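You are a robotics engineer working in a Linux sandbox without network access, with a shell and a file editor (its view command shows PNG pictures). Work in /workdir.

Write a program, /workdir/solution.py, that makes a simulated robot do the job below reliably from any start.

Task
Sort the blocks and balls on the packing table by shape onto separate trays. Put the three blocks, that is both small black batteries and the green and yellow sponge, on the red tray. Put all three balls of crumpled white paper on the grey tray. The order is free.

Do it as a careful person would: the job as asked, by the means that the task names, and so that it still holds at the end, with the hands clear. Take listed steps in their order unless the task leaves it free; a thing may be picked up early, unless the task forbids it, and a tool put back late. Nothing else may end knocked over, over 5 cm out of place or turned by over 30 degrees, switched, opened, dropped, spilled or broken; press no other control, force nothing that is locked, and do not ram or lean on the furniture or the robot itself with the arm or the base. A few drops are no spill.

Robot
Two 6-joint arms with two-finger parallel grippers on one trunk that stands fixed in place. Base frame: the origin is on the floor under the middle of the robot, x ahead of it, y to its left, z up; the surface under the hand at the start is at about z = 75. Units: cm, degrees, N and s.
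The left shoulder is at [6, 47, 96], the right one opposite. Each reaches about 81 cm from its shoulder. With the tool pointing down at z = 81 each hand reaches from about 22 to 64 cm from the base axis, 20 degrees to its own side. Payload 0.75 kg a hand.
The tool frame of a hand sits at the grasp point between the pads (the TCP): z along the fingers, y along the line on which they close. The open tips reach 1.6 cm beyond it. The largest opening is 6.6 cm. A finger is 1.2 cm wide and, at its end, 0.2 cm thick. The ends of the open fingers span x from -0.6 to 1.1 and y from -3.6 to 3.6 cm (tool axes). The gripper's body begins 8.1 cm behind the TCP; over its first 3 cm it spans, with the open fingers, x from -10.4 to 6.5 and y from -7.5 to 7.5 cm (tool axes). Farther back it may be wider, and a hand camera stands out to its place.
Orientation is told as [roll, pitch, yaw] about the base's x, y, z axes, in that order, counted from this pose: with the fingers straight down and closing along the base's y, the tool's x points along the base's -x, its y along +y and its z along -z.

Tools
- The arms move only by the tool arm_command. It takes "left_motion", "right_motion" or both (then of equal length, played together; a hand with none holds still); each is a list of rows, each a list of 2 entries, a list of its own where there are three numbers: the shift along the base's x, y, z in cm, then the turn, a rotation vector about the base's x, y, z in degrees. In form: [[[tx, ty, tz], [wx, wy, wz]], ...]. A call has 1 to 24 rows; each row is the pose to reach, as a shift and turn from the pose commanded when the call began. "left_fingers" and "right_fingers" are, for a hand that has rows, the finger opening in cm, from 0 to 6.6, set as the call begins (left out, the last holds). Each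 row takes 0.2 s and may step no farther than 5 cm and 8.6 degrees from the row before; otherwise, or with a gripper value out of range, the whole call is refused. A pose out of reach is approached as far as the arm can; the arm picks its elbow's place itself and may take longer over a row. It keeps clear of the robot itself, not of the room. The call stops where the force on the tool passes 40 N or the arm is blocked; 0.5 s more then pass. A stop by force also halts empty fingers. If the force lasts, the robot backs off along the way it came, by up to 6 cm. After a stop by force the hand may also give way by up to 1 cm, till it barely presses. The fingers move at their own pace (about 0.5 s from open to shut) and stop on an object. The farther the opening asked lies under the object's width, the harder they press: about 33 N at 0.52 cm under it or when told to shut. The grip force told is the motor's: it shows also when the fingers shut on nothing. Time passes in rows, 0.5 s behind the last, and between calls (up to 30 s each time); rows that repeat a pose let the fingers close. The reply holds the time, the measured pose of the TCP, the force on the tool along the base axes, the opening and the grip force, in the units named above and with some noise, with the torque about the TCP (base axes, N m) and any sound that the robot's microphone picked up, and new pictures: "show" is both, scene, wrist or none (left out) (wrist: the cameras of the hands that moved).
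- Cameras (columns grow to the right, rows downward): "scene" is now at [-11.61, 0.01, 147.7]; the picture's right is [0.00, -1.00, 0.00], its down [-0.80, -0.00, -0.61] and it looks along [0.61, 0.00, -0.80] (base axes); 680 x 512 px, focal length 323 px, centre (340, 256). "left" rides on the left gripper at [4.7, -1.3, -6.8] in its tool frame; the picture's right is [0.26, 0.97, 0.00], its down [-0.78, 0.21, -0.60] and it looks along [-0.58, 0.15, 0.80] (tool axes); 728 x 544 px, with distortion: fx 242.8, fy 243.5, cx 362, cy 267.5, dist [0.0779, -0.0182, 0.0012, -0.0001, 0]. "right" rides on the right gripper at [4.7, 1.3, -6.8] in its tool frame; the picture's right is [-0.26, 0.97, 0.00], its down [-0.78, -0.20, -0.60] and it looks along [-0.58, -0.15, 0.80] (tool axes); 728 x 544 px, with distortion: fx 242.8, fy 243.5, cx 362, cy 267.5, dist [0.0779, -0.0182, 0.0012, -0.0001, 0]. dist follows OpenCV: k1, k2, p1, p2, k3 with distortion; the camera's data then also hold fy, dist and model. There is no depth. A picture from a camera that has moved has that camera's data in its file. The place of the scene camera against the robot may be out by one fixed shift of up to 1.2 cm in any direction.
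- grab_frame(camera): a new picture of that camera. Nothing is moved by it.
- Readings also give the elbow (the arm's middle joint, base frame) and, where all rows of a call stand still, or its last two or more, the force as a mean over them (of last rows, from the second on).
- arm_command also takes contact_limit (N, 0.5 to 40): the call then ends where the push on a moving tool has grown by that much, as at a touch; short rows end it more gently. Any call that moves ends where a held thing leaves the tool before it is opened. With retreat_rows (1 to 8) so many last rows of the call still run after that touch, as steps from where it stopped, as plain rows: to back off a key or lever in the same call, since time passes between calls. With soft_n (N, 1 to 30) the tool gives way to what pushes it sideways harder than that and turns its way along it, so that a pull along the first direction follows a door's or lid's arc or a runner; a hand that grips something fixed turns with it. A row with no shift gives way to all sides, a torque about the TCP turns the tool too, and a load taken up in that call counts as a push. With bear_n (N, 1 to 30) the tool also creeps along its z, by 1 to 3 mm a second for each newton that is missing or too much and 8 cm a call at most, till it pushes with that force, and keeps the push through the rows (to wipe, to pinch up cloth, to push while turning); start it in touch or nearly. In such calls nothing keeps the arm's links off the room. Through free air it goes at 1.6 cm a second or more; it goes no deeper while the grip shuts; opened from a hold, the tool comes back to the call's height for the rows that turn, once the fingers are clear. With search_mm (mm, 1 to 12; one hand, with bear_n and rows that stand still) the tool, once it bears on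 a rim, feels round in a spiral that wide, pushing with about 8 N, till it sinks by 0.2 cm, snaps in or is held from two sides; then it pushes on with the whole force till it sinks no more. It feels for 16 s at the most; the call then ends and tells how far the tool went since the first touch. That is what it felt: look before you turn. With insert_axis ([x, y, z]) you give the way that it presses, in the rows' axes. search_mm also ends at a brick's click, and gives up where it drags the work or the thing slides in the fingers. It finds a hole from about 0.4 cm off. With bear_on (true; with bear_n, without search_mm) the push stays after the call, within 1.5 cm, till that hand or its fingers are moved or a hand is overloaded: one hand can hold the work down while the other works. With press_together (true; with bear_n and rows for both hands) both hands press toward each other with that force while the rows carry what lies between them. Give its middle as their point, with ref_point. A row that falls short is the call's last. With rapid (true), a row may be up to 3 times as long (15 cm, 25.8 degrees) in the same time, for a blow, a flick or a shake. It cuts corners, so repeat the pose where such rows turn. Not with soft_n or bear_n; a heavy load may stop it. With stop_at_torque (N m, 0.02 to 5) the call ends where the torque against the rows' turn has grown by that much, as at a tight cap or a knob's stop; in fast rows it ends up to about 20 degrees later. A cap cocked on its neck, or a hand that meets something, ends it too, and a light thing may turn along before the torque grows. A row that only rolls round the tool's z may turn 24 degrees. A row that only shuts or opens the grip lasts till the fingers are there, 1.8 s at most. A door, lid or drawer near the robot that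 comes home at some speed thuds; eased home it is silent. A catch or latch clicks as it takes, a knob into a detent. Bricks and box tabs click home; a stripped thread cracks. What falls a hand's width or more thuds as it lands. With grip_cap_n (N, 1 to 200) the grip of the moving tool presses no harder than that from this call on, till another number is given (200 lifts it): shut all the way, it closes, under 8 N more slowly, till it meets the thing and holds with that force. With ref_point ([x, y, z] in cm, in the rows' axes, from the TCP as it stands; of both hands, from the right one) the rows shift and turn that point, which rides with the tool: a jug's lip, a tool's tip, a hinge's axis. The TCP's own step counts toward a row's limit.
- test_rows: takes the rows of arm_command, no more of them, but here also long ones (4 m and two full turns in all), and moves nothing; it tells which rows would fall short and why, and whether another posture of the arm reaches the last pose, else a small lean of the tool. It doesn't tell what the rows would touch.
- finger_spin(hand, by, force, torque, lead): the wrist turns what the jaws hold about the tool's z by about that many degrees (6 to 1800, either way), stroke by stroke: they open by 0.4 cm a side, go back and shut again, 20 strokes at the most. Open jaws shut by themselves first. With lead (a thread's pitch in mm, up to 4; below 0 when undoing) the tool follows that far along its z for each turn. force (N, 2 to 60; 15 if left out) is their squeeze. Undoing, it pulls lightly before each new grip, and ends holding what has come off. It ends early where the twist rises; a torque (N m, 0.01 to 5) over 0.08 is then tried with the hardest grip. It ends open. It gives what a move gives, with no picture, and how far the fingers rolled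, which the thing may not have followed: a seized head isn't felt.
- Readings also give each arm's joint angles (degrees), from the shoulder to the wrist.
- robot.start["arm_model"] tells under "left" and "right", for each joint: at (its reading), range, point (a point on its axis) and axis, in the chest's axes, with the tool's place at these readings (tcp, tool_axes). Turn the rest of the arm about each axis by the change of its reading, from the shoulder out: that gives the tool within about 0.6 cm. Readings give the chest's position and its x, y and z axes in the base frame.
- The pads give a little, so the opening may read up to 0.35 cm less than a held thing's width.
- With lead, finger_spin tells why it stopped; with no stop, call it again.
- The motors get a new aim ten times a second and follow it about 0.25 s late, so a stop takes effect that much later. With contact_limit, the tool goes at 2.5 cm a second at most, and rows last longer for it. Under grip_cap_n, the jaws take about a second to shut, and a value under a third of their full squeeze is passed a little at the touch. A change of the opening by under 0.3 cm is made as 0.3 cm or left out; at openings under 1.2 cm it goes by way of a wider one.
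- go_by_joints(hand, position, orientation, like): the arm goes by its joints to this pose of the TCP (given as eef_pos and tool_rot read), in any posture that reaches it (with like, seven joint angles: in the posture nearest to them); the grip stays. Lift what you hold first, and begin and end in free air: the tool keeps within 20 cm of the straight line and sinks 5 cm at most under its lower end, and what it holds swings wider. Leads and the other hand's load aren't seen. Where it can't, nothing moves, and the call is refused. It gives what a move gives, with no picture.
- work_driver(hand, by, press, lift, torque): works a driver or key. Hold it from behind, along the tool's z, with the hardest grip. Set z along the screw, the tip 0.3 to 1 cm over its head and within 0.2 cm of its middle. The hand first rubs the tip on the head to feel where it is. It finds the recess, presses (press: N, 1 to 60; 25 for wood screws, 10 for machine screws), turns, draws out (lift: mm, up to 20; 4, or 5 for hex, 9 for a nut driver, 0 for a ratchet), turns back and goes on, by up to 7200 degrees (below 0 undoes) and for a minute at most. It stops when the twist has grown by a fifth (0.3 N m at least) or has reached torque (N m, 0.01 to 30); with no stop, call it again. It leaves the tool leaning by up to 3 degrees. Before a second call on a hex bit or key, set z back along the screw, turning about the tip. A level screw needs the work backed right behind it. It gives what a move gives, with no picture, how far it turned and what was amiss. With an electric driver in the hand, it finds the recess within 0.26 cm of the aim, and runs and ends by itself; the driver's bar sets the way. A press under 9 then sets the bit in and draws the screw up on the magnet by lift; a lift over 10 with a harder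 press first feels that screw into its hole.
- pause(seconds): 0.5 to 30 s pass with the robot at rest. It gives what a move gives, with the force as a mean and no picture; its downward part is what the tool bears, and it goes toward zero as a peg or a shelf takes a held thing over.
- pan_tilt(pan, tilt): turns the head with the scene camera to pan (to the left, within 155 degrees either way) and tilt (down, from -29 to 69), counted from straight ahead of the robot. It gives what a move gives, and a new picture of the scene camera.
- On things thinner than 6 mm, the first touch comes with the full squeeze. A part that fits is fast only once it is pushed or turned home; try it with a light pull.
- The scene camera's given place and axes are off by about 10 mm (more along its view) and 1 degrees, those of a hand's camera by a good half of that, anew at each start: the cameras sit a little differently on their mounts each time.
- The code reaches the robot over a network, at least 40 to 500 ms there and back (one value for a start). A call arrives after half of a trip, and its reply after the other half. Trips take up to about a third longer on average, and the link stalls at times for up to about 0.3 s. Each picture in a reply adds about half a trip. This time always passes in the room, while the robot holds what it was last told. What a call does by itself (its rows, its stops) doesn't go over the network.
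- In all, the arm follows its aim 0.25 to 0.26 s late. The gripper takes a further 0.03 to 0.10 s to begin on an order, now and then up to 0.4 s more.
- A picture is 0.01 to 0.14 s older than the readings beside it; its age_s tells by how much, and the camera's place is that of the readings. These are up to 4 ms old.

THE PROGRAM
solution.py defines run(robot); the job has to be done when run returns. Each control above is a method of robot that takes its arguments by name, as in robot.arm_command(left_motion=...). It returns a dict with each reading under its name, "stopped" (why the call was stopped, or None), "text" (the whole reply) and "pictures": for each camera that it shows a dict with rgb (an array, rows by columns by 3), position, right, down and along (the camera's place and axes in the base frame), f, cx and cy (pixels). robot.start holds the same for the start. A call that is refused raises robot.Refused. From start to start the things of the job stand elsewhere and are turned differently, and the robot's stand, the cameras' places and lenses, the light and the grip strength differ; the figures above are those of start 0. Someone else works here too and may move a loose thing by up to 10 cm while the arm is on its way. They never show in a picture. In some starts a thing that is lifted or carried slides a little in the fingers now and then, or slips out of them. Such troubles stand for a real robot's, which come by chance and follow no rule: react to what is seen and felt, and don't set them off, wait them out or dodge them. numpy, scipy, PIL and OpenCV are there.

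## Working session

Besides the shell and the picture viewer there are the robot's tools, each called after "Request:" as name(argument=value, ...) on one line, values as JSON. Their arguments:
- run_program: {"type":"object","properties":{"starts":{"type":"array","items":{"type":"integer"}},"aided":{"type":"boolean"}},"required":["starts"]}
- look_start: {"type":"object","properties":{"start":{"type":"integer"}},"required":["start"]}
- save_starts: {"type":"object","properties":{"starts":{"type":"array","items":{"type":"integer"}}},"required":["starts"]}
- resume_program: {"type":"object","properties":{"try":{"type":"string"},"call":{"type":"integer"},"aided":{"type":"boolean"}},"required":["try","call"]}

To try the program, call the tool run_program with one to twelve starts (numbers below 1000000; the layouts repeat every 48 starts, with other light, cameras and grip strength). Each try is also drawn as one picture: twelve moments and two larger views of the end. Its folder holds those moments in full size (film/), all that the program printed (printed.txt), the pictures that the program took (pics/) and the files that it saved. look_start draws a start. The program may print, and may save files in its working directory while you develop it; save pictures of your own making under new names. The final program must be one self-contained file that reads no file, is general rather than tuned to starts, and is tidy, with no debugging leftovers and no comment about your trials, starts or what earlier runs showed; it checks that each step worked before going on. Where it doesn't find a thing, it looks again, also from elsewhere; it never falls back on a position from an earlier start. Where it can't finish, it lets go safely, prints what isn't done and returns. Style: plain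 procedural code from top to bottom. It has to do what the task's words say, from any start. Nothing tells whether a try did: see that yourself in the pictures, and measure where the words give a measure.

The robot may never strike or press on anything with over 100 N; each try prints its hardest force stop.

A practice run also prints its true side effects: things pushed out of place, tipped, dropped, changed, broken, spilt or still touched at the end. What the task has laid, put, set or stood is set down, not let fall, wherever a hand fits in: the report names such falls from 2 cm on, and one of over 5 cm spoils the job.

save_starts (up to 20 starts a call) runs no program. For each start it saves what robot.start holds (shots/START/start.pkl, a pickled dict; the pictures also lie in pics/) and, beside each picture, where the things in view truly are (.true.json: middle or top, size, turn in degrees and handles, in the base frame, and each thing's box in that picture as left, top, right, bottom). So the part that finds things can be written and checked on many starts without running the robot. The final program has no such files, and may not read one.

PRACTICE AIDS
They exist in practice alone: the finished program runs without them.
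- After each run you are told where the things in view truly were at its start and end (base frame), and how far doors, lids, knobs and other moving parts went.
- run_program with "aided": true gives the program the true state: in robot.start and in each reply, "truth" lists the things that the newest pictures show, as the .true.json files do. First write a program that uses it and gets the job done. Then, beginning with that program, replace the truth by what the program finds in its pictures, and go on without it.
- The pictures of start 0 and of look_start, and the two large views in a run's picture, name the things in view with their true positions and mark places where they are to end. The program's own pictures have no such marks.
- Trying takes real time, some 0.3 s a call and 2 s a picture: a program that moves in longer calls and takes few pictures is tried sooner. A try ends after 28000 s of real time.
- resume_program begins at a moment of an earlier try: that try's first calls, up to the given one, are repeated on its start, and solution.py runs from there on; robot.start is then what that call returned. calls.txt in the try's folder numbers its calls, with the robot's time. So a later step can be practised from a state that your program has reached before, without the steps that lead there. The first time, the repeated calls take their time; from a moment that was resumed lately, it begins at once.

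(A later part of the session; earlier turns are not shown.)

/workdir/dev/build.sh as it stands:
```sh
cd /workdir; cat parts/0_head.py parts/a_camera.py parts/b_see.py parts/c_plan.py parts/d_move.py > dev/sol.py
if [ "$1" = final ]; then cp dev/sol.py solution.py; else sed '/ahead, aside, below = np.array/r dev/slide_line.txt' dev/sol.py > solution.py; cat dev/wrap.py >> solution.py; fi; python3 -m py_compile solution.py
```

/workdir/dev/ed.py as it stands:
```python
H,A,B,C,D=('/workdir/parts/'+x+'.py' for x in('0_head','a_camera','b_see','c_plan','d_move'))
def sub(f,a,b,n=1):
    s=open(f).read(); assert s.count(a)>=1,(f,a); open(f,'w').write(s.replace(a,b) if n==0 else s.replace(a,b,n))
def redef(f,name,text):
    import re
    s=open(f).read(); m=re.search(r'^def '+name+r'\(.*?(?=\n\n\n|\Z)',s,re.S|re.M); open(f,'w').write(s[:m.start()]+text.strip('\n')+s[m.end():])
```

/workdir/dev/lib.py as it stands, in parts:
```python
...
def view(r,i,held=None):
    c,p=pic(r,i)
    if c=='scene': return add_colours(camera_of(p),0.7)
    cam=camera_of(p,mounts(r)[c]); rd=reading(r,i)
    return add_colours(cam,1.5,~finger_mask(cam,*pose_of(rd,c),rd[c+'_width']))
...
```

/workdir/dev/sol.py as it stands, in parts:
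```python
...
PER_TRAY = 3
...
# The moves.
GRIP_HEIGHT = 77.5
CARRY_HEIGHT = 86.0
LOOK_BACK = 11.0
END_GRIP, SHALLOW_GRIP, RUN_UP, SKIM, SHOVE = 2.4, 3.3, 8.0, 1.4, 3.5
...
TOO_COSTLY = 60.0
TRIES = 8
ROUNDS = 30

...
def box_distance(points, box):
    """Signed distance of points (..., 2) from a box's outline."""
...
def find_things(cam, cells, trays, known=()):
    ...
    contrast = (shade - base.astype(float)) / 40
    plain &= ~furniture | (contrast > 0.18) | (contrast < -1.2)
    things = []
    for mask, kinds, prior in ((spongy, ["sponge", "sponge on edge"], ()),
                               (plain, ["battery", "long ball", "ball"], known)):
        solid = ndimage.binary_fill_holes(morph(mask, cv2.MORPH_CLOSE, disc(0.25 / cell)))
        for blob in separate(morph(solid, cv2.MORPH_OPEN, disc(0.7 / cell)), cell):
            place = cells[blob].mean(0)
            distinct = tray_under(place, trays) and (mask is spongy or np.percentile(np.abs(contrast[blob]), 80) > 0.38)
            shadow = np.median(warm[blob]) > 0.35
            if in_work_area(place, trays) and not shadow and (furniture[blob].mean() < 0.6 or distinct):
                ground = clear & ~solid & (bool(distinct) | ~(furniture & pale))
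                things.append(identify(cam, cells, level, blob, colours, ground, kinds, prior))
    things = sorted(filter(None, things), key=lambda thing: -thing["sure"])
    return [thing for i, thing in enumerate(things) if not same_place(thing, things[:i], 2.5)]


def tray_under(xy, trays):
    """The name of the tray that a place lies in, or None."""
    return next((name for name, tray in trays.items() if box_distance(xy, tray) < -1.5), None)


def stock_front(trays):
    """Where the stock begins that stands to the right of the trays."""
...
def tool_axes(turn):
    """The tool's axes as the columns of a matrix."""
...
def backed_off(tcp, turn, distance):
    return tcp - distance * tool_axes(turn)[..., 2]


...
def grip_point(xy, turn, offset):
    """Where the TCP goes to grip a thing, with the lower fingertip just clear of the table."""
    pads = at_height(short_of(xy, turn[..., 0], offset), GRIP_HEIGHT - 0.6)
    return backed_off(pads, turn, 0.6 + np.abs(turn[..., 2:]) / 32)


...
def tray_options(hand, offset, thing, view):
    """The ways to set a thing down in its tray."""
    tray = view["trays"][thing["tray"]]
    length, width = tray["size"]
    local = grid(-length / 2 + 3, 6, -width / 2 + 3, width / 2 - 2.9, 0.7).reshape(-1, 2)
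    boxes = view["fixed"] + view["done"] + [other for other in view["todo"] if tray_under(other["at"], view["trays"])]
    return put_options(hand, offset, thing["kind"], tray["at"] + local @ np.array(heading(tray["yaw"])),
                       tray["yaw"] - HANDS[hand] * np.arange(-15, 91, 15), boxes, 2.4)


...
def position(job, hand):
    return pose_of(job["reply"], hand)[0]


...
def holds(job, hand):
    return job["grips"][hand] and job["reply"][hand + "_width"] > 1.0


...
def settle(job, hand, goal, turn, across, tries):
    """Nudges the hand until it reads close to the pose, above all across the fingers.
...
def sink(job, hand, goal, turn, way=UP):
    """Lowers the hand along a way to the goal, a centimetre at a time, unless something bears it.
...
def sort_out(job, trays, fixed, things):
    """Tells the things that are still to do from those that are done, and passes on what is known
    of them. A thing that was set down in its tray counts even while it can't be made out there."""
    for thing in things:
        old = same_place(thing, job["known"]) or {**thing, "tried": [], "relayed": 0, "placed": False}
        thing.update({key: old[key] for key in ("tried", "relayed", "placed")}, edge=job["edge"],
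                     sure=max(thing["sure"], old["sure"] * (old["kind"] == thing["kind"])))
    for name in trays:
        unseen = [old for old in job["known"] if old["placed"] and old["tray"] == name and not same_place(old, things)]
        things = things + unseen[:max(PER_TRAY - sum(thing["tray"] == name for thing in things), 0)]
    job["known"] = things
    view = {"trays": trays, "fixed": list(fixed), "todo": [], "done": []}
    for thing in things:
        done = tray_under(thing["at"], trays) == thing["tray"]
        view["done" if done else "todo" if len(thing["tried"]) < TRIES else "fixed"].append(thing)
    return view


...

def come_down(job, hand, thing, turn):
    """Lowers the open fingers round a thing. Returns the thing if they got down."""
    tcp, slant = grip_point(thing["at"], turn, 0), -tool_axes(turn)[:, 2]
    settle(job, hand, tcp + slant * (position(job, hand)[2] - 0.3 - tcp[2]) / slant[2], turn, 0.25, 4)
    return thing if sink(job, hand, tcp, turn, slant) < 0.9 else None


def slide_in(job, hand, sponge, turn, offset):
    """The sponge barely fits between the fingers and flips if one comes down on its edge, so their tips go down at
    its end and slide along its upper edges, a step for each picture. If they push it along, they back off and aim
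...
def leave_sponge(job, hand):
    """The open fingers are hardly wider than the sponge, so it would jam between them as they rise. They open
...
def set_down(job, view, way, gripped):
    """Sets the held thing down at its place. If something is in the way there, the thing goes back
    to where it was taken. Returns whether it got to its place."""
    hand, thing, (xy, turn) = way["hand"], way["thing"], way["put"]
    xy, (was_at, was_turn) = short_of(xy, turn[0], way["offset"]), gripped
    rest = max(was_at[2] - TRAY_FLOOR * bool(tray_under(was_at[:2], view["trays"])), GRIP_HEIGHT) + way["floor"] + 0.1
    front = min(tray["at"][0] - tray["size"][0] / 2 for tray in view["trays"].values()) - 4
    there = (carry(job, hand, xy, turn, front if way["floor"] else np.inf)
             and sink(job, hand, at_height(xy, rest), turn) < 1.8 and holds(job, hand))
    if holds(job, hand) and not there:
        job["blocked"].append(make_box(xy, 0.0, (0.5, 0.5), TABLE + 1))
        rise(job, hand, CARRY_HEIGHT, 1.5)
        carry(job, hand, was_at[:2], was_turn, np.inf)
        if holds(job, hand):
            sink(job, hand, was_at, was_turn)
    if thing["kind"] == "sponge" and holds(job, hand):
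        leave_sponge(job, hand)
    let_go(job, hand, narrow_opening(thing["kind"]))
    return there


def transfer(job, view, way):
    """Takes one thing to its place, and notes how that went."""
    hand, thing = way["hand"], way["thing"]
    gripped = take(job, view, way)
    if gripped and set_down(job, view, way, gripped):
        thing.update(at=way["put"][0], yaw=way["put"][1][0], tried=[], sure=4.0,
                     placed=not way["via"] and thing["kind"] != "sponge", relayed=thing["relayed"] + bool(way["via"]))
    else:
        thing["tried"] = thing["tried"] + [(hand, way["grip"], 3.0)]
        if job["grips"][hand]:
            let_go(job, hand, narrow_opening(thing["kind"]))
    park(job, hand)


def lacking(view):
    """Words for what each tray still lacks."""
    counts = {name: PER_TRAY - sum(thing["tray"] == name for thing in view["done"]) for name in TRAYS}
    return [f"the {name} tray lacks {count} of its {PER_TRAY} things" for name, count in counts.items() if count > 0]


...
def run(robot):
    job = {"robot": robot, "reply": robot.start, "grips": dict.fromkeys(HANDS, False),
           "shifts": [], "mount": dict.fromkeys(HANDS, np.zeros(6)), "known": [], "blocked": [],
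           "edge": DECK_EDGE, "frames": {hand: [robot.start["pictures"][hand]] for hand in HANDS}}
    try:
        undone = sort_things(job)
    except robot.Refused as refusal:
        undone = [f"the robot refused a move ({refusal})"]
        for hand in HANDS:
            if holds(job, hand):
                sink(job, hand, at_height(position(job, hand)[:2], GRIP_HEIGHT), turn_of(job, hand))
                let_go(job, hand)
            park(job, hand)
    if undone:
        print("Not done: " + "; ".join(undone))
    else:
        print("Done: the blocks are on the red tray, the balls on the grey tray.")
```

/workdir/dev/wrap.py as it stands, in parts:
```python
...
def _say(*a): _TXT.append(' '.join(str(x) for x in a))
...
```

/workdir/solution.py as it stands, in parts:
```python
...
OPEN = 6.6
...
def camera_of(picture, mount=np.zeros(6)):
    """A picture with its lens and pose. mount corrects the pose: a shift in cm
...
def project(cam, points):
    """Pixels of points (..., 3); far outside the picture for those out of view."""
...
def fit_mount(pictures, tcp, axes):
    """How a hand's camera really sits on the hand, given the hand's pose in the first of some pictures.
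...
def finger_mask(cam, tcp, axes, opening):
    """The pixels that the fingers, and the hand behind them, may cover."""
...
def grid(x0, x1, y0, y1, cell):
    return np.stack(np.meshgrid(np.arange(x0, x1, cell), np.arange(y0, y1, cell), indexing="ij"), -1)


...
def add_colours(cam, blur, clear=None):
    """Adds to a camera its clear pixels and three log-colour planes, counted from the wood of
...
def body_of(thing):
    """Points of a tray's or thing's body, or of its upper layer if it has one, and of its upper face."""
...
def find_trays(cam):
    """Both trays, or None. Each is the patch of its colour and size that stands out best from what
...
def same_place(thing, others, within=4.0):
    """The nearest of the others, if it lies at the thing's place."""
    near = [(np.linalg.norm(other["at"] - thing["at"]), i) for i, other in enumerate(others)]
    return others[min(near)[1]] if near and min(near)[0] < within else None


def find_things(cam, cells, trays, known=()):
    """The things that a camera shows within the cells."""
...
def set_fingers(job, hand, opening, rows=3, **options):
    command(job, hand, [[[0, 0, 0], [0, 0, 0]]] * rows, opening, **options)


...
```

View /tmp/a.png

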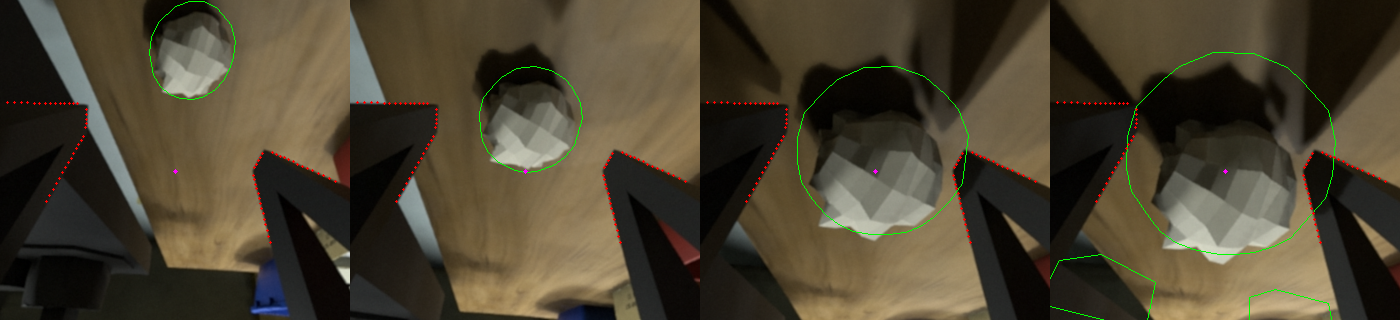

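```bash
cd /workdir && cat > /tmp/w4.py <<'E'
import sys,json,glob,cv2,numpy as np,pickle
from multiprocessing import Pool
sys.path.insert(0,'/workdir/old10'); sys.dont_write_bytecode=True
import solution as S
def pic(f):
    d=json.load(open(f[:-4]+'.json')); d['rgb']=cv2.imread(f)[...,::-1].copy(); return d
def tool(p):
    A=np.array([p['right'],p['down'],p['along']]); L=np.array([[0.26,0.97,0],[-0.78,0.21,-0.6],[-0.58,0.15,0.8]])
    u,_,v=np.linalg.svd(A.T@L); R=u@v
    return np.array(p['position'])-R@[4.7,-1.3,-6.8],R
fb=S.fit_body; last={}
def hook(cam,cells,level,thing,own,ground,*a,**k):
    o=fb(cam,cells,level,thing,own,ground,*a,**k)
    if thing.get('kind')=='ball': o['args']=(cells,level,own,ground)
    return o
S.fit_body=hook
def one(run):
    fs=sorted(glob.glob(run+'/pics/*_left.png')); fr=[pic(f) for f in fs[:5]]
    tcp,axes=tool(fr[0]); m=S.fit_mount(fr,tcp,axes); mask=~S.finger_mask(S.camera_of(fr[0],m),tcp,axes,6.58)
    trays=S.find_trays(S.add_colours(S.camera_of(pic(sorted(glob.glob(run+'/pics/*_scene.png'))[2])),0.7)); out=[]
    for f in fs[3:]:
        p=pic(f); t,R=tool(p)
        if not 81<t[2]<84.5: continue
        cam=S.add_colours(S.camera_of(p,m),1.5,mask); g=t+5*R[:,2]
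        th=S.same_place({'at':g[:2]},S.find_things(cam,S.grid(g[0]-18,g[0]+18,g[1]-18,g[1]+18,0.1),trays),2.5)
        if not th or th['kind']!='ball': continue
        cells,level,own,ground=th.pop('args'); new={}
        for s in (0.9,0.85,0.8):
            new[s]=fb(cam,cells,level,{**th,'size':np.multiply(th['size'],s)},own,ground,0.1,(1,0))
        h=-R[:2,0]/np.linalg.norm(R[:2,0]); c=np.array([-h[1],h[0]])
        im=np.clip(255*(p['rgb'][...,::-1]/255.)**.7,0,255).astype(np.uint8).copy()
        for x,col in ((th,(0,255,0)),(new[0.85],(255,0,255))):
            cv2.polylines(im,[cv2.convexHull(S.project(cam,S.body_of(x)[0]).astype(np.int32))],True,col,1)
        q=S.project(cam,np.r_[th['at'],77.25]).astype(int)
        out.append((f,[[(n['at']-th['at'])@h,(n['at']-th['at'])@c,n['covered'],n['clash']] for n in new.values()],th['covered'],th['clash'],im[max(q[1]-80,0):max(q[1]-80,0)+160,q[0]-80:q[0]+80]))
    return out
runs=[r for n in ('048','049','054','055') for r in sorted(glob.glob(f'runs/{n}_start*'))]
with Pool() as P: O=sum(P.map(one,runs),[])
pickle.dump(O,open('/tmp/balls.pkl','wb'))
A=np.array([o[1] for o in O]); print(len(O),'old cov/clash',np.median([o[2:4] for o in O],0))
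for i,s in enumerate((0.9,0.85,0.8)): print(s,'along',np.percentile(A[:,i,0],[0,10,50,90,100]).round(2),'across',np.percentile(A[:,i,1],[0,10,50,90,100]).round(2),np.median(A[:,i,2:],0).round(1))
O.sort(key=lambda o:-np.hypot(*o[1][1][:2])); O=O[:16]+O[30::8][:8]
print([(o[0][9:19],round(o[1][1][0],2)) for o in O[:16]])
cv2.imwrite('/tmp/a.png',np.vstack([np.hstack([o[4] for o in O[i:i+8]]) for i in (0,8,16)]))
E
nproc; time python3 /tmp/w4.py
```

```text
2
99 old cov/clash [16.08992162  5.19146076]
0.9 along [-0.09 -0.    0.02  0.05  0.1 ] across [-0.05 -0.01  0.01  0.03  0.13] [15.2  3.5]
0.85 along [-0.09 -0.    0.03  0.07  0.16] across [-0.05 -0.01  0.01  0.04  0.18] [14.4  3.5]
0.8 along [-0.06  0.    0.04  0.09  0.18] across [-0.07 -0.01  0.01  0.05  0.24] [13.5  3.8]
[('start1033/', np.float64(0.0)), ('start1052/', np.float64(0.16)), ('start1049/', np.float64(0.14)), ('start1022/', np.float64(0.13)), ('start1026/', np.float64(0.05)), ('start1034/', np.float64(-0.02)), ('start1035/', np.float64(0.07)), ('start1035/', np.float64(0.1)), ('start1019/', np.float64(-0.09)), ('start1051/', np.float64(0.09)), ('start1011/', np.float64(0.08)), ('start1050/', np.float64(0.09)), ('start1043/', np.float64(0.08)), ('start1013/', np.float64(0.08)), ('start1040/', np.float64(0.05)), ('start1045/', np.float64(-0.02))]
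real	3m0.064s
user	5m52.100s
sys	0m1.108s
```

View /tmp/a.png

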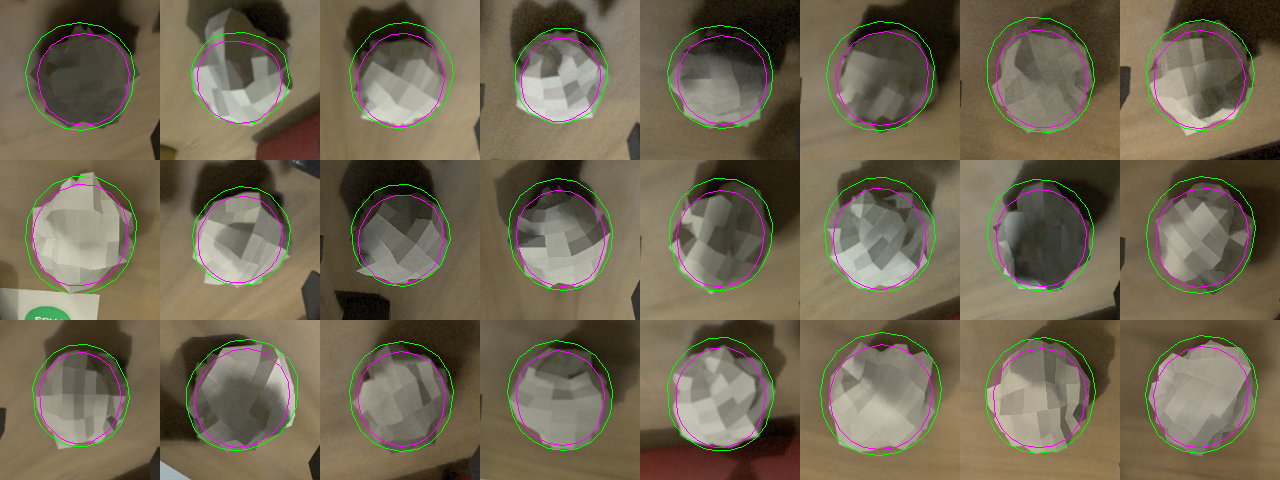

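```bash
cd /workdir && python3 - <<'E'
import sys; sys.path.insert(0,'dev')
from ed import *
sub(H,"GRIP_HEIGHT = 77.5\n","GRIP_HEIGHT = 77.5\nDIP, PAD_MIDDLE = 0.3, 0.25\n")
sub(H,"TRIES = 8\n","TRIES, TRIES_IN_TRAY = 8, 2\n")
redef(B,'tray_under','''
def tray_under(xy, trays):
    """The name of the tray that a place lies in, or None. The far walls are not seen as exactly as the others."""
    places = xy - np.array([(0, 0), (1, 0)])
    return next((name for name, tray in trays.items() if box_distance(places, tray).min() < -1.5), None)
''')
sub(C,'''    boxes = view["fixed"] + view["done"] + [other for other in view["todo"] if tray_under(other["at"], view["trays"])]
''','''    boxes = view["fixed"] + view["done"]
    boxes += [other for other in view["todo"] if other is not thing and tray_under(other["at"], view["trays"])]
''')
redef(D,'come_down','''
def come_down(job, hand, thing, turn):
    """Lowers the open fingers round a thing till their tips are just over the table, as a ball pops out
    unless it lies well on the pads. Returns the thing if they got down."""
    tcp = backed_off(grip_point(thing["at"], turn, -PAD_MIDDLE * (thing["kind"] == "ball")), turn, -DIP)
    slant = -tool_axes(turn)[:, 2]
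    settle(job, hand, tcp + slant * (position(job, hand)[2] - 0.3 - tcp[2]) / slant[2], turn, 0.25, 4)
    return thing if sink(job, hand, tcp, turn, slant) < 0.9 else None
''')
sub(D,'''    of them. A thing that was set down in its tray counts even while it can't be made out there."""
    for thing in things:
        old = same_place(thing, job["known"]) or {**thing, "tried": [], "relayed": 0, "placed": False}
        thing.update({key: old[key] for key in ("tried", "relayed", "placed")}, edge=job["edge"],
''','''    of them. A thing that was set down in its tray counts even while it can't be made out there;
    one that has slipped from the fingers is still to do, wherever it fell."""
    for thing in things:
        fresh = {"tried": [], "relayed": 0, "placed": False, "fell": thing["tray"] == job["fell"]}
        old = same_place(thing, job["known"]) or {**thing, **fresh}
        thing.update({key: old[key] for key in fresh}, edge=job["edge"],
''')
sub(D,'''        done = tray_under(thing["at"], trays) == thing["tray"]
        view["done" if done else "todo" if len(thing["tried"]) < TRIES else "fixed"].append(thing)
''','''        inside = tray_under(thing["at"], trays) == thing["tray"]
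        hopeful = len(thing["tried"]) < (TRIES_IN_TRAY if inside else TRIES)
        view["done" if inside and not thing["fell"] else "todo" if hopeful else "fixed"].append(thing)
''')
sub(D,'''    if thing["kind"] == "sponge" and holds(job, hand):
        leave_sponge(job, hand)
''','''    job["fell"] = thing["tray"] if not holds(job, hand) and position(job, hand)[2] > rest + 2 else None
    if thing["kind"] == "sponge" and holds(job, hand):
        leave_sponge(job, hand)
''')
sub(D,'''tried=[], sure=4.0,''','''tried=[], sure=4.0, fell=False,''')
sub(D,'''    return [f"the {name} tray lacks {count} of its {PER_TRAY} things" for name, count in counts.items() if count > 0]''',
'''    return [f"{count} of {PER_TRAY} things not set down on the {name} tray"
            for name, count in counts.items() if count > 0]''')
sub(D,'''"known": [], "blocked": [],''','''"known": [], "blocked": [], "fell": None,''')
E
sh dev/build.sh final; awk 'length>120' solution.py; diff old10/solution.py solution.py | grep -c '^[<>]'; grep -n "tray_under(" solution.py
cat > /tmp/w5.py <<'E'
import sys,json,glob,cv2,numpy as np,importlib.util
from multiprocessing import Pool
sys.dont_write_bytecode=True
def load(p,n):
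    s=importlib.util.spec_from_file_location(n,p); m=importlib.util.module_from_spec(s); s.loader.exec_module(m); return m
N=load('/workdir/dev/sol.py','n')
def pic(f):
    d=json.load(open(f[:-4]+'.json')); d['rgb']=cv2.imread(f)[...,::-1].copy(); return d
def one(run):
    f=sorted(glob.glob(run+'/pics/*_scene.png'))[-1]
    cam=N.add_colours(N.camera_of(pic(f)),0.7); t=N.find_trays(cam); th=N.find_things(cam,N.grid(12,90,-66,66,0.25),t)
    return run[5:],len(th),sum(N.tray_under(x['at'],t)==x['tray'] for x in th),[x['kind'] for x in th if N.tray_under(x['at'],t) and N.box_distance(x['at'],t[N.tray_under(x['at'],t)])>-1.5]
runs=[r for n in ('048','049','054','055') for r in sorted(glob.glob(f'runs/{n}_start*'))]
with Pool() as P: print([o for o in P.map(one,runs) if o[1:]!=(6,6,[])])
E
python3 /tmp/w5.py
```

```text
38
467:            distinct = tray_under(place, trays) and (mask is spongy or np.percentile(np.abs(contrast[blob]), 80) > 0.38)
476:def tray_under(xy, trays):
491:    return (DECK_EDGE < xy[0] < front and abs(xy[1]) < 58) or tray_under(xy, trays) is not None
680:    boxes += [other for other in view["todo"] if other is not thing and tray_under(other["at"], view["trays"])]
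993:        inside = tray_under(thing["at"], trays) == thing["tray"]
1200:    rest = max(was_at[2] - TRAY_FLOOR * bool(tray_under(was_at[:2], view["trays"])), GRIP_HEIGHT) + way["floor"] + 0.1
[('055_start1049', 6, 6, ['ball'])]
```

```bash
cd /workdir && cat > dev/x19.py <<'E'

_set_down, _carry, _done, _now = set_down, carry, set(), {}
def set_down(job, view, way, gripped):
    _now["way"] = way
    return _set_down(job, view, way, gripped)
def carry(job, hand, xy, turn, via_x):
    ok = _carry(job, hand, xy, turn, via_x)
    kind = _now["way"]["thing"]["kind"]
    if ok and _now["way"]["floor"] and kind in ("ball", "battery") and kind not in _done:
        _done.add(kind); _say("FORCED DROP", kind)
        set_fingers(job, hand, OPEN); set_fingers(job, hand, 0.0, 4)
        return False
    return ok
E
sh dev/build.sh; cat dev/x19.py >> solution.py
```

```text
(no output)
```

Request:
run_program(starts=[137,110,123,132])

```text
start 137: the program ran to its end; ended at 491 s after 302 calls; force stops 0; side effects: paper ball was dropped, not set down; paper ball was let fall 6 cm into its place; picture: runs/071_start137/film.png
truly, at the start (base frame, cm): printer battery middle [36.8, -12.7, 76.5], turned -137.0 degrees; red tray top [60.0, -15.0, 75.3], turned -90.0 degrees; printer battery middle [23.9, 1.6, 76.5], turned 165.0 degrees; sponge middle [36.1, -40.6, 76.6]; crumpled wrapper middle [35.2, 12.9, 77.0], turned -91.0 degrees; grey tray top [58.0, 6.5, 75.4], turned -90.0 degrees; paper ball middle [27.3, -12.2, 77.2], turned 62.0 degrees; paper ball middle [39.1, 29.5, 77.2], turned -87.0 degrees; green pass sticker middle [50.0, 20.1, 75.1], turned -90.0 degrees; grey tray middle [58.0, 6.5, 76.5], turned -90.0 degrees; green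 pass sticker middle [55.0, 20.5, 75.1], turned -80.0 degrees; sticker sheet middle [55.0, 20.5, 75.0], turned -86.0 degrees; red tray middle [60.0, -15.0, 77.5], turned -90.0 degrees; mailer box left flap middle [60.7, -30.4, 80.8], turned to 180.1 degrees (shut 0.0, open 180.0); parcel scale tare button middle [48.7, 34.1, 76.9], slid to -0.0 (shut 0.0, open 0.2); green pass sticker middle [60.0, 20.8, 75.1], turned -70.0 degrees
truly, at the end (base frame, cm): printer battery middle [49.7, -12.0, 76.9], turned -56.0 degrees; red tray top [59.8, -15.1, 75.3], turned -90.0 degrees; printer battery middle [53.1, -18.6, 76.9], turned 120.0 degrees; sponge middle [61.9, -14.4, 77.0]; crumpled wrapper middle [53.1, 3.9, 77.4], turned -13.0 degrees; grey tray top [57.6, 6.8, 75.4], turned -90.0 degrees; paper ball middle [60.5, 10.4, 77.8], turned 70.0 degrees; paper ball middle [51.9, 11.9, 77.7], turned -126.0 degrees; mailer box right flap middle [61.7, -57.4, 82.6], turned to 152.0 degrees (shut 0.0, open 180.0); short wrapped lamp middle [59.3, -42.3, 77.4], turned -88.0 degrees; long wrapped lamp middle [61.1, -46.5, 77.4], turned -88.0 degrees; long wrapped lamp middle [61.8, -51.1, 77.4], turned -88.0 degrees; parcel scale middle [59.5, 41.5, 75.9], turned -90.0 degrees; mailer box middle [61.0, -44.2, 78.0], turned -88.0 degrees; long wrapped lamp middle [60.6, -37.3, 77.4], turned -89.0 degrees; mailer box left flap middle [60.7, -30.4, 80.8], turned to 180.1 degrees (shut 0.0, open 180.0)
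truly, parts that move: mailer box left flap turns from 0 (shut) to 180 (open) degrees: 180.1 at the start, 180.1 to 180.1 on the way, 180.1 at the end; parcel scale tare button slides from 0 (shut) to 2 (open) mm: -0 at the start, -0 to -0 on the way, -0 at the end; mailer box right flap turns from 0 (shut) to 180 (open) degrees: 152 at the start, 152 to 152 on the way, 152 at the end; mailer box lid turns from 0 (shut) to 180 (open) degrees: 180.4 at the start, 180.4 to 180.4 on the way, 180.4 at the end
Done: the blocks are on the red tray, the balls on the grey tray.

start 110: the program ran to its end; ended at 523 s after 340 calls; force stops 0; side effects: paper ball was dropped, not set down; paper ball was let fall 6 cm into its place; picture: runs/071_start110/film.png
truly, at the start (base frame, cm): printer battery middle [28.8, -22.8, 76.5], turned -35.0 degrees; red tray top [58.5, -13.4, 75.3], turned 98.0 degrees; printer battery middle [39.5, 6.3, 76.5], turned 14.0 degrees; sponge middle [45.2, -38.4, 76.6]; crumpled wrapper middle [26.4, 9.8, 77.0], turned -165.0 degrees; grey tray top [58.0, 11.5, 75.4], turned -90.0 degrees; paper ball middle [28.3, -8.4, 77.2], turned -145.0 degrees; paper ball middle [40.0, 31.0, 77.2], turned 96.0 degrees; green pass sticker middle [50.0, 25.1, 75.1], turned -90.0 degrees; grey tray middle [58.0, 11.5, 76.5], turned -90.0 degrees; green pass sticker middle [55.0, 25.5, 75.1], turned -80.0 degrees; sticker sheet middle [55.0, 25.5, 75.0], turned -86.0 degrees; parcel scale tare button middle [48.7, 39.1, 76.9], slid to -0.0 (shut 0.0, open 0.2); green pass sticker middle [60.0, 25.8, 75.1], turned -70.0 degrees; red tray middle [58.5, -13.4, 77.5], turned 98.0 degrees
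truly, at the end (base frame, cm): printer battery middle [48.1, -12.1, 76.9], turned -50.0 degrees; red tray top [58.5, -13.4, 75.3], turned 98.0 degrees; printer battery middle [57.0, -14.4, 76.9], turned -34.0 degrees; sponge middle [48.0, -19.9, 77.0]; crumpled wrapper middle [53.1, 8.0, 77.4], turned -22.0 degrees; grey tray top [57.6, 11.9, 75.4], turned -91.0 degrees; paper ball middle [61.6, 15.1, 77.7], turned -80.0 degrees; paper ball middle [52.1, 15.4, 77.7], turned 28.0 degrees; mailer box right flap middle [61.7, -52.4, 82.6], turned to 152.0 degrees (shut 0.0, open 180.0); parcel scale middle [59.5, 46.5, 75.9], turned -90.0 degrees; long wrapped lamp middle [61.8, -46.1, 77.4], turned -88.0 degrees; long wrapped lamp middle [61.1, -41.5, 77.4], turned -88.0 degrees; short wrapped lamp middle [59.3, -37.3, 77.4], turned -88.0 degrees; mailer box middle [61.0, -39.2, 78.0], turned -88.0 degrees; long wrapped lamp middle [60.6, -32.3, 77.4], turned -89.0 degrees; green pass sticker middle [50.0, 25.2, 75.1], turned -90.0 degrees
truly, parts that move: parcel scale tare button slides from 0 (shut) to 2 (open) mm: -0 at the start, -0 to -0 on the way, -0 at the end; mailer box right flap turns from 0 (shut) to 180 (open) degrees: 152 at the start, 152 to 152 on the way, 152 at the end; mailer box left flap turns from 0 (shut) to 180 (open) degrees: 180.1 at the start, 180.1 to 180.1 on the way, 180.1 at the end; mailer box lid turns from 0 (shut) to 180 (open) degrees: 180.4 at the start, 180.4 to 180.4 on the way, 180.4 at the end
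Done: the blocks are on the red tray, the balls on the grey tray.

start 123: the program ran to its end; ended at 674 s after 452 calls; force stops 0; side effects: paper ball was dropped, not set down; paper ball was let fall 7 cm into its place; picture: runs/071_start123/film.png
truly, at the start (base frame, cm): printer battery middle [28.5, -21.8, 76.5], turned -13.0 degrees; red tray top [65.0, -10.0, 75.3], turned -90.0 degrees; printer battery middle [46.5, 7.2, 76.5], turned 162.0 degrees; sponge middle [40.4, -32.0, 76.6]; crumpled wrapper middle [33.3, 13.1, 77.0], turned -87.0 degrees; grey tray top [63.0, 11.5, 75.4], turned -90.0 degrees; paper ball middle [39.1, -1.2, 77.2], turned 172.0 degrees; paper ball middle [31.5, 31.8, 77.2], turned 43.0 degrees; green pass sticker middle [55.0, 25.1, 75.1], turned -90.0 degrees; green pass sticker middle [60.0, 25.5, 75.1], turned -80.0 degrees; sticker sheet middle [60.0, 25.5, 75.0], turned -86.0 degrees; grey tray middle [63.0, 11.5, 76.5], turned -90.0 degrees; green pass sticker middle [65.0, 25.8, 75.1], turned -70.0 degrees; mailer box left flap middle [65.7, -25.4, 80.8], turned to 180.1 degrees (shut 0.0, open 180.0); red tray middle [65.0, -10.0, 77.5], turned -90.0 degrees; parcel scale middle [64.5, 46.5, 75.9], turned -90.0 degrees
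truly, at the end (base frame, cm): printer battery middle [59.3, -14.5, 76.9], turned -63.0 degrees; red tray top [63.1, -10.5, 75.3], turned -91.0 degrees; printer battery middle [50.4, -16.1, 76.9], turned 1.0 degrees; sponge middle [55.4, -8.3, 77.0]; crumpled wrapper middle [68.3, 15.8, 77.4], turned -13.0 degrees; grey tray top [62.1, 11.8, 75.3], turned -90.0 degrees; paper ball middle [55.9, 8.8, 77.6], turned 168.0 degrees; paper ball middle [57.6, 14.6, 77.3], turned 8.0 degrees; parcel scale tare button middle [53.8, 39.0, 76.9], slid to -0.0 (shut 0.0, open 0.2); mailer box right flap middle [66.7, -52.4, 82.6], turned to 152.0 degrees (shut 0.0, open 180.0); long wrapped lamp middle [66.8, -46.2, 77.4], turned -88.0 degrees; short wrapped lamp middle [64.3, -37.3, 77.4], turned -88.0 degrees; long wrapped lamp middle [66.1, -41.5, 77.4], turned -88.0 degrees; parcel scale middle [64.5, 46.5, 75.9], turned -90.0 degrees; mailer box middle [65.9, -39.2, 78.0], turned -88.0 degrees
truly, parts that move: mailer box left flap turns from 0 (shut) to 180 (open) degrees: 180.1 at the start, 180.1 to 180.1 on the way, 180.1 at the end; mailer box right flap turns from 0 (shut) to 180 (open) degrees: 152 at the start, 152 to 152 on the way, 152 at the end; parcel scale tare button slides from 0 (shut) to 2 (open) mm: -0 at the start, -0 to -0 on the way, -0 at the end; mailer box lid turns from 0 (shut) to 180 (open) degrees: 180.4 at the start, 180.4 to 180.4 on the way, 180.4 at the end
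Done: the blocks are on the red tray, the balls on the grey tray.

start 132: the program ran to its end; ended at 446 s after 294 calls; force stops 0; side effects: paper ball was dropped, not set down; paper ball was let fall 6 cm into its place; picture: runs/071_start132/film.png
truly, at the start (base frame, cm): printer battery middle [34.4, -32.1, 76.5], turned 168.0 degrees; red tray top [60.0, -15.0, 75.3], turned -90.0 degrees; printer battery middle [23.5, 6.1, 76.5], turned 101.0 degrees; sponge middle [44.4, -43.9, 76.6]; crumpled wrapper middle [36.2, 8.0, 77.0], turned -23.0 degrees; grey tray top [58.0, 6.5, 75.4], turned -90.0 degrees; paper ball middle [31.1, -2.1, 77.2], turned 37.0 degrees; paper ball middle [36.5, 33.1, 77.2], turned -6.0 degrees; green pass sticker middle [50.0, 20.1, 75.1], turned -90.0 degrees; green pass sticker middle [55.0, 20.5, 75.1], turned -80.0 degrees; sticker sheet middle [55.0, 20.5, 75.0], turned -86.0 degrees; grey tray middle [58.0, 6.5, 76.5], turned -90.0 degrees; green pass sticker middle [60.0, 20.8, 75.1], turned -70.0 degrees; mailer box left flap middle [60.7, -30.4, 80.8], turned to 180.1 degrees (shut 0.0, open 180.0); red tray middle [60.0, -15.0, 77.5], turned -90.0 degrees
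truly, at the end (base frame, cm): printer battery middle [49.3, -11.6, 76.9], turned 91.0 degrees; red tray top [60.0, -15.1, 75.3], turned -90.0 degrees; printer battery middle [49.7, -18.7, 76.9], turned 173.0 degrees; sponge middle [58.9, -17.0, 77.0]; crumpled wrapper middle [61.9, 9.6, 77.4], turned -31.0 degrees; grey tray top [58.0, 6.5, 75.4], turned -90.0 degrees; paper ball middle [52.4, 10.8, 77.7], turned 32.0 degrees; paper ball middle [51.6, 3.5, 77.7], turned -49.0 degrees; mailer box right flap middle [61.7, -57.4, 82.6], turned to 152.0 degrees (shut 0.0, open 180.0); short wrapped lamp middle [59.3, -42.3, 77.4], turned -88.0 degrees; long wrapped lamp middle [61.1, -46.5, 77.4], turned -88.0 degrees; long wrapped lamp middle [61.8, -51.2, 77.4], turned -88.0 degrees; parcel scale middle [59.5, 41.5, 75.9], turned -90.0 degrees; mailer box middle [60.9, -44.2, 78.0], turned -88.0 degrees; long wrapped lamp middle [60.6, -37.3, 77.4], turned -89.0 degrees; mailer box left flap middle [60.7, -30.4, 80.8], turned to 180.1 degrees (shut 0.0, open 180.0)
truly, parts that move: mailer box left flap turns from 0 (shut) to 180 (open) degrees: 180.1 at the start, 180.1 to 180.1 on the way, 180.1 at the end; mailer box right flap turns from 0 (shut) to 180 (open) degrees: 152 at the start, 152 to 152 on the way, 152 at the end; parcel scale tare button slides from 0 (shut) to 2 (open) mm: -0 at the start, -0 to -0 on the way, -0 at the end; mailer box lid turns from 0 (shut) to 180 (open) degrees: 180.4 at the start, 180.4 to 180.4 on the way, 180.4 at the end
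Done: the blocks are on the red tray, the balls on the grey tray.
```

```bash
cd /workdir && sh dev/build.sh final; for r in runs/071*; do echo $r; grep -E "^(PLAN|FORCED|SET_DOWN|TAKE None|SEARCH|Trace)" $r/trace.txt | cut -c1-130 | sed 's/ s[0-9.]* v[0-9.]* c[0-9/]*//; s/ grip.*put/ put/' | tr '\n' '|' | sed 's/|SET_DOWN True/ OK/g; s/|PLAN/\n /g'; echo; done
```

```text
runs/071_start110
PLAN long ball[26.16, 9.46]y15 left via=None o0 cost 2.0 put [53.4, 7.1] [-18.0, 20.0, 0. OK
  battery[28.02, -23.18]y53 right via=None o0 cost 0.0 put [48.2, -12.1] [37.0, 0.0, 0.0|FORCED DROP battery|SET_DOWN False
  battery[47.97, -12.06]y31 right via=None o0 cost 0.0 put [48.3, -12.0] [37.0, 0.0, 0.0 OK
  ball[40.65, 30.46]y41 left via=None o0 cost 0.1 put [52.6, 15.8] [-48.0, 2.0, 0.0]|FORCED DROP ball|SET_DOWN False
  ball[53.63, 14.51]y13 left via=None o0 cost 0.2 put [52.3, 15.1] [-33.0, 2.0, 0.0]|TAKE None
  ball[53.61, 14.57]y11 left via=None o0 cost 0.2 put [52.3, 15.1] [-33.0, 2.0, 0.0]|TAKE None
  ball[27.46, -8.62]y-22 left via=None o0 cost 2.0 put [61.3, 14.6] [-18.0, 24.0, 0.0] OK
  battery[39.47, 5.71]y-73 right via=None o0 cost 2.0 put [56.0, -15.3] [52.0, 12.0, OK
  ball[53.49, 14.59]y22 left via=None o0 cost 1.1 put [52.3, 15.1] [-33.0, 2.0, 0.0]|TAKE None|SEARCH ({'red': [58.6, -14.0, 7.1], 'grey': [58.3, 11.3, -2.9]}, 11, 'todo', ['sponge[46.28, -39.27]y-0'], 'done
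  sponge[46.28, -39.27]y-0 right via=None o2.4 cost 12.9 put [48.7, -19.8] [22.0, 0.0,  OK|
runs/071_start123
PLAN ball[39.48, -0.78]y-9 left via=None o0 cost 1.7 put [57.6, 8.9] [-32.0, 24.0, 0.0]|FORCED DROP ball|SET_DOWN False
  ball[59.47, 10.12]y11 left via=None o0 cost 2.8 put [57.4, 8.5] [-32.0, 24.0, 0.0] OK
  battery[28.17, -22.08]y76 right via=None o0 cost 0.7 put [54.7, -15.4] [-16.0, 10.0, 0|FORCED DROP battery|SET_DOWN False
  ball[32.04, 32.12]y32 left via=None o0 cost 0.4 put [56.5, 16.2] [-49.0, 10.0, 0.0] OK
  battery[55.41, -16.42]y-19 right via=None o0 cost 3.6 put [61.0, -13.4] [29.0, 24. OK
  sponge[39.92, -32.22]y14 right via=None o2.4 cost 2.3 put [57.0, -7.6] [29.0, 18.0, 0 OK
  long ball[33.68, 13.2]y-90 left via=None o0 cost 11.4 put [67.7, 14.9] [-18.0, 36.0, OK|SEARCH ({'red': [65.3, -10.0, -0.7], 'grey': [62.0, 12.0, -2.7]}, 10, 'todo', ['battery[47.04, 8.58]y63'], 'done'
  battery[47.04, 8.58]y63 right via=None o0 cost 34.5 put [68.1, -11.7] [29.0, 40.0, |TAKE None|SEARCH ({'red': [65.4, -9.9, -0.7], 'grey': [61.9, 12.0, -2.7]}, 10, 'todo', ['battery[47.02, 8.58]y64'], 'done',
  battery[47.02, 8.58]y64 right via=None o0 cost 34.5 put [68.1, -11.7] [29.0, 40.0, |TAKE None|SEARCH ({'red': [65.4, -9.9, -0.7], 'grey': [62.0, 12.0, -2.6]}, 10, 'todo', ['battery[47.05, 8.55]y63'], 'done',
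  battery[47.05, 8.55]y63 left via=('left', 0) o0 cost 15.3 put [29.5, -3.0] [-120.0,  OK
  battery[29.03, -3.0]y60 right via=None o0 cost 15.6 put [51.3, -16.0] [90.0, 0.0, 0.0] OK|
runs/071_start132
PLAN battery[33.94, -30.48]y80 right via=None o0 cost 0.3 put [49.3, -10.3] [-0.0, 4.0, 0.0|FORCED DROP battery|SET_DOWN False
  ball[36.51, 32.87]y35 left via=None o0 cost 1.5 put [52.1, 3.1] [-47.0, 22.0, 0.0]|FORCED DROP ball|SET_DOWN False
  ball[53.26, 1.75]y-4 left via=None o0 cost 2.9 put [52.0, 4.4] [-46.0, 20.0, 0.0] OK
  battery[48.73, -10.42]y11 right via=None o0 cost 0.2 put [49.5, -11.1] [0.0, 4.0, 0.0] OK
  ball[31.18, -1.21]y6 left via=None o0 cost 0.2 put [51.8, 11.8] [-46.0, 6.0, 0.0] OK
  battery[23.62, 6.93]y10 right via=None o0 cost 1.2 put [49.6, -18.2] [89.0, 0.0, 0.0 OK
  sponge[44.14, -42.15]y3 right via=None o2.4 cost 0.4 put [59.4, -16.4] [30.0, 10.0, 0.0 OK
  long ball[36.3, 8.4]y-19 left via=None o0 cost 4.2 put [61.6, 10.7] [-31.0, 30.0, 0. OK|
runs/071_start137
PLAN long ball[33.88, 14.91]y88 left via=None o0 cost 2.1 put [52.6, 4.9] [-15.0, 22.0, 0 OK
  battery[36.41, -11.55]y-43 right via=None o0 cost 0.4 put [49.1, -10.5] [1.0, 4.0, 0.|FORCED DROP battery|SET_DOWN False
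  ball[26.74, -11.49]y0 left via=None o0 cost 2.8 put [60.2, 11.7] [-45.0, 26.0, 0.0]|FORCED DROP ball|SET_DOWN False
  ball[38.62, 31.5]y46 left via=None o0 cost 0.2 put [52.0, 12.8] [-45.0, 6.0, 0.0] OK
  sponge[36.26, -40.3]y85 right via=None o2.4 cost 1.8 put [62.4, -14.2] [31.0, 20.0, 0 OK
  battery[23.44, 2.17]y75 right via=None o0 cost 1.4 put [53.3, -18.7] [30.0, 0.0, 0.0 OK
  battery[48.67, -12.81]y-45 right via=None o0 cost 0.5 put [50.5, -12.0] [31.0, 4.0, 0 OK
  ball[64.58, 11.18]y57 left via=None o0 cost 6.2 put [61.1, 11.4] [-30.0, 28.0, 0.0]|TAKE None
  ball[64.59, 11.2]y56 left via=None o0 cost 8.0 put [60.4, 10.7] [-30.0, 28.0, 0.0] OK|
```

```bash
cd /workdir && grep -n -A8 "FORCED DROP battery" runs/071_start132/trace.txt | cut -c1-150; grep -n -B3 -A3 "FORCED DROP ball" runs/071_start132/trace.txt | cut -c1-170; printf 'def run(robot):\n    robot.pause(seconds=1)\n' > solution.py
```

```text
49:FORCED DROP battery
50-  #32 r 3 [0.0, 0.0, 0.0] {'right_fingers': 6.6} -> [49.41, -10.64, 85.03] [-0.0, 4.0, 0.0] F [-18.0, -14.0, -1.0] w 6.54 0.0  
51-  #33 r 4 [0.0, 0.0, 0.0] {'right_fingers': 0.0} -> [49.47, -10.68, 85.0] [-1.0, 4.0, -0.0] F [-18.0, -15.0, 0.0] w 0.0 18.1  
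52-  #34 r 3 [0.0, 0.0, 0.0] {'right_fingers': 5.5} -> [49.53, -10.67, 84.87] [-0.0, 4.0, -0.0] F [-2.0, -2.0, 2.0] w 5.46 0.0  
53-  #35 r 2 [0.0, 0.0, 1.1]  -> [49.19, -10.96, 84.86] [-1.0, 3.0, -1.0] F [-7.0, -6.0, -5.0] w 5.46 0.1  
54-  #36 r 2 [0.0, 0.0, 1.1]  -> [49.19, -10.95, 85.61] [-1.0, 3.0, -1.0] F [-5.0, -4.0, -6.0] w 5.46 0.0  
55-SET_DOWN False
56-  #37 r 2 [0.0, 0.0, 2.4]  -> [49.25, -10.9, 87.5] [-1.0, 2.0, -1.0] F [1.0, -0.0, -8.0] w 5.46 0.1  
57-  #38 r 6 [-11.2, -8.0, 7.5]  -> [38.27, -18.27, 96.66] [40.0, 5.0, 2.0] F [12.0, 11.0, 2.0] w 5.46 0.0  
85-  #56 l 11 [3.0, -30.2, -0.0]  -> [39.2, 3.92, 86.38] [-47.0, 22.0, -1.0] F [-10.0, 13.0, 1.0] w 3.49 8.4  
86-  #57 l 7 [12.8, -0.2, -1.1]  -> [52.11, 3.62, 85.05] [-47.0, 22.0, -0.0] F [-18.0, 16.0, -0.0] w 3.49 8.5  
87-CARRY True
88:FORCED DROP ball
89-  #58 l 3 [0.0, 0.0, 0.0] {'left_fingers': 6.6} -> [52.2, 3.63, 85.03] [-47.0, 22.0, -0.0] F [6.0, -6.0, 2.0] w 6.58 0.1  
90-  #59 l 4 [0.0, 0.0, 0.0] {'left_fingers': 0.0} -> [52.12, 3.69, 84.96] [-47.0, 22.0, -0.0] F [3.0, -3.0, 1.0] w 0.0 17.0  
91-  #60 l 3 [0.0, 0.0, 0.0] {'left_fingers': 6.6} -> [52.16, 3.65, 84.98] [-47.0, 22.0, -0.0] F [3.0, -4.0, 1.0] w 6.6 0.0  
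```

Request:
resume_program(try="071_start132", call=38)

```text
start 132: the program ran to its end; ended at 71 s after 1 calls; force stops 0; side effects: battery was dropped, not set down; picture: runs/072_start132/film.png
truly, at the start (base frame, cm): printer battery middle [34.4, -32.1, 76.5], turned 168.0 degrees; red tray top [60.0, -15.0, 75.3], turned -90.0 degrees; printer battery middle [23.5, 6.1, 76.5], turned 101.0 degrees; sponge middle [44.4, -43.9, 76.6]; crumpled wrapper middle [36.2, 8.0, 77.0], turned -23.0 degrees; grey tray top [58.0, 6.5, 75.4], turned -90.0 degrees; paper ball middle [31.1, -2.1, 77.2], turned 37.0 degrees; paper ball middle [36.5, 33.1, 77.2], turned -6.0 degrees; green pass sticker middle [50.0, 20.1, 75.1], turned -90.0 degrees; green pass sticker middle [55.0, 20.5, 75.1], turned -80.0 degrees; sticker sheet middle [55.0, 20.5, 75.0], turned -86.0 degrees; grey tray middle [58.0, 6.5, 76.5], turned -90.0 degrees; green pass sticker middle [60.0, 20.8, 75.1], turned -70.0 degrees; mailer box left flap middle [60.7, -30.4, 80.8], turned to 180.1 degrees (shut 0.0, open 180.0); red tray middle [60.0, -15.0, 77.5], turned -90.0 degrees
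truly, at the end (base frame, cm): printer battery middle [49.3, -11.5, 76.9], turned 102.0 degrees; red tray top [60.0, -15.0, 75.3], turned -90.0 degrees; printer battery middle [23.5, 6.1, 76.5], turned 101.0 degrees; sponge middle [44.4, -43.9, 76.6]; crumpled wrapper middle [36.2, 8.0, 77.0], turned -23.0 degrees; grey tray top [58.0, 6.5, 75.4], turned -90.0 degrees; paper ball middle [31.1, -2.1, 77.2], turned 37.0 degrees; paper ball middle [36.5, 33.1, 77.2], turned -6.0 degrees; mailer box left flap middle [60.7, -30.4, 80.8], turned to 180.1 degrees (shut 0.0, open 180.0); red tray middle [60.0, -15.0, 77.5], turned -90.0 degrees; long wrapped lamp middle [60.6, -37.3, 77.4], turned -89.0 degrees; short wrapped lamp middle [59.3, -42.3, 77.4], turned -88.0 degrees; grey tray middle [58.0, 6.5, 76.5], turned -90.0 degrees; mailer box middle [60.9, -44.2, 78.0], turned -88.0 degrees; parcel scale middle [59.5, 41.5, 75.9], turned -90.0 degrees; long wrapped lamp middle [61.1, -46.5, 77.4], turned -88.0 degrees
truly, parts that move: mailer box left flap turns from 0 (shut) to 180 (open) degrees: 180.1 at the start, 180.1 to 180.1 on the way, 180.1 at the end; mailer box right flap turns from 0 (shut) to 180 (open) degrees: 152 at the start, 152 to 152 on the way, 152 at the end
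```

```bash
cd /workdir && cp old10/solution.py solution.py
```

```text
(no output)
```

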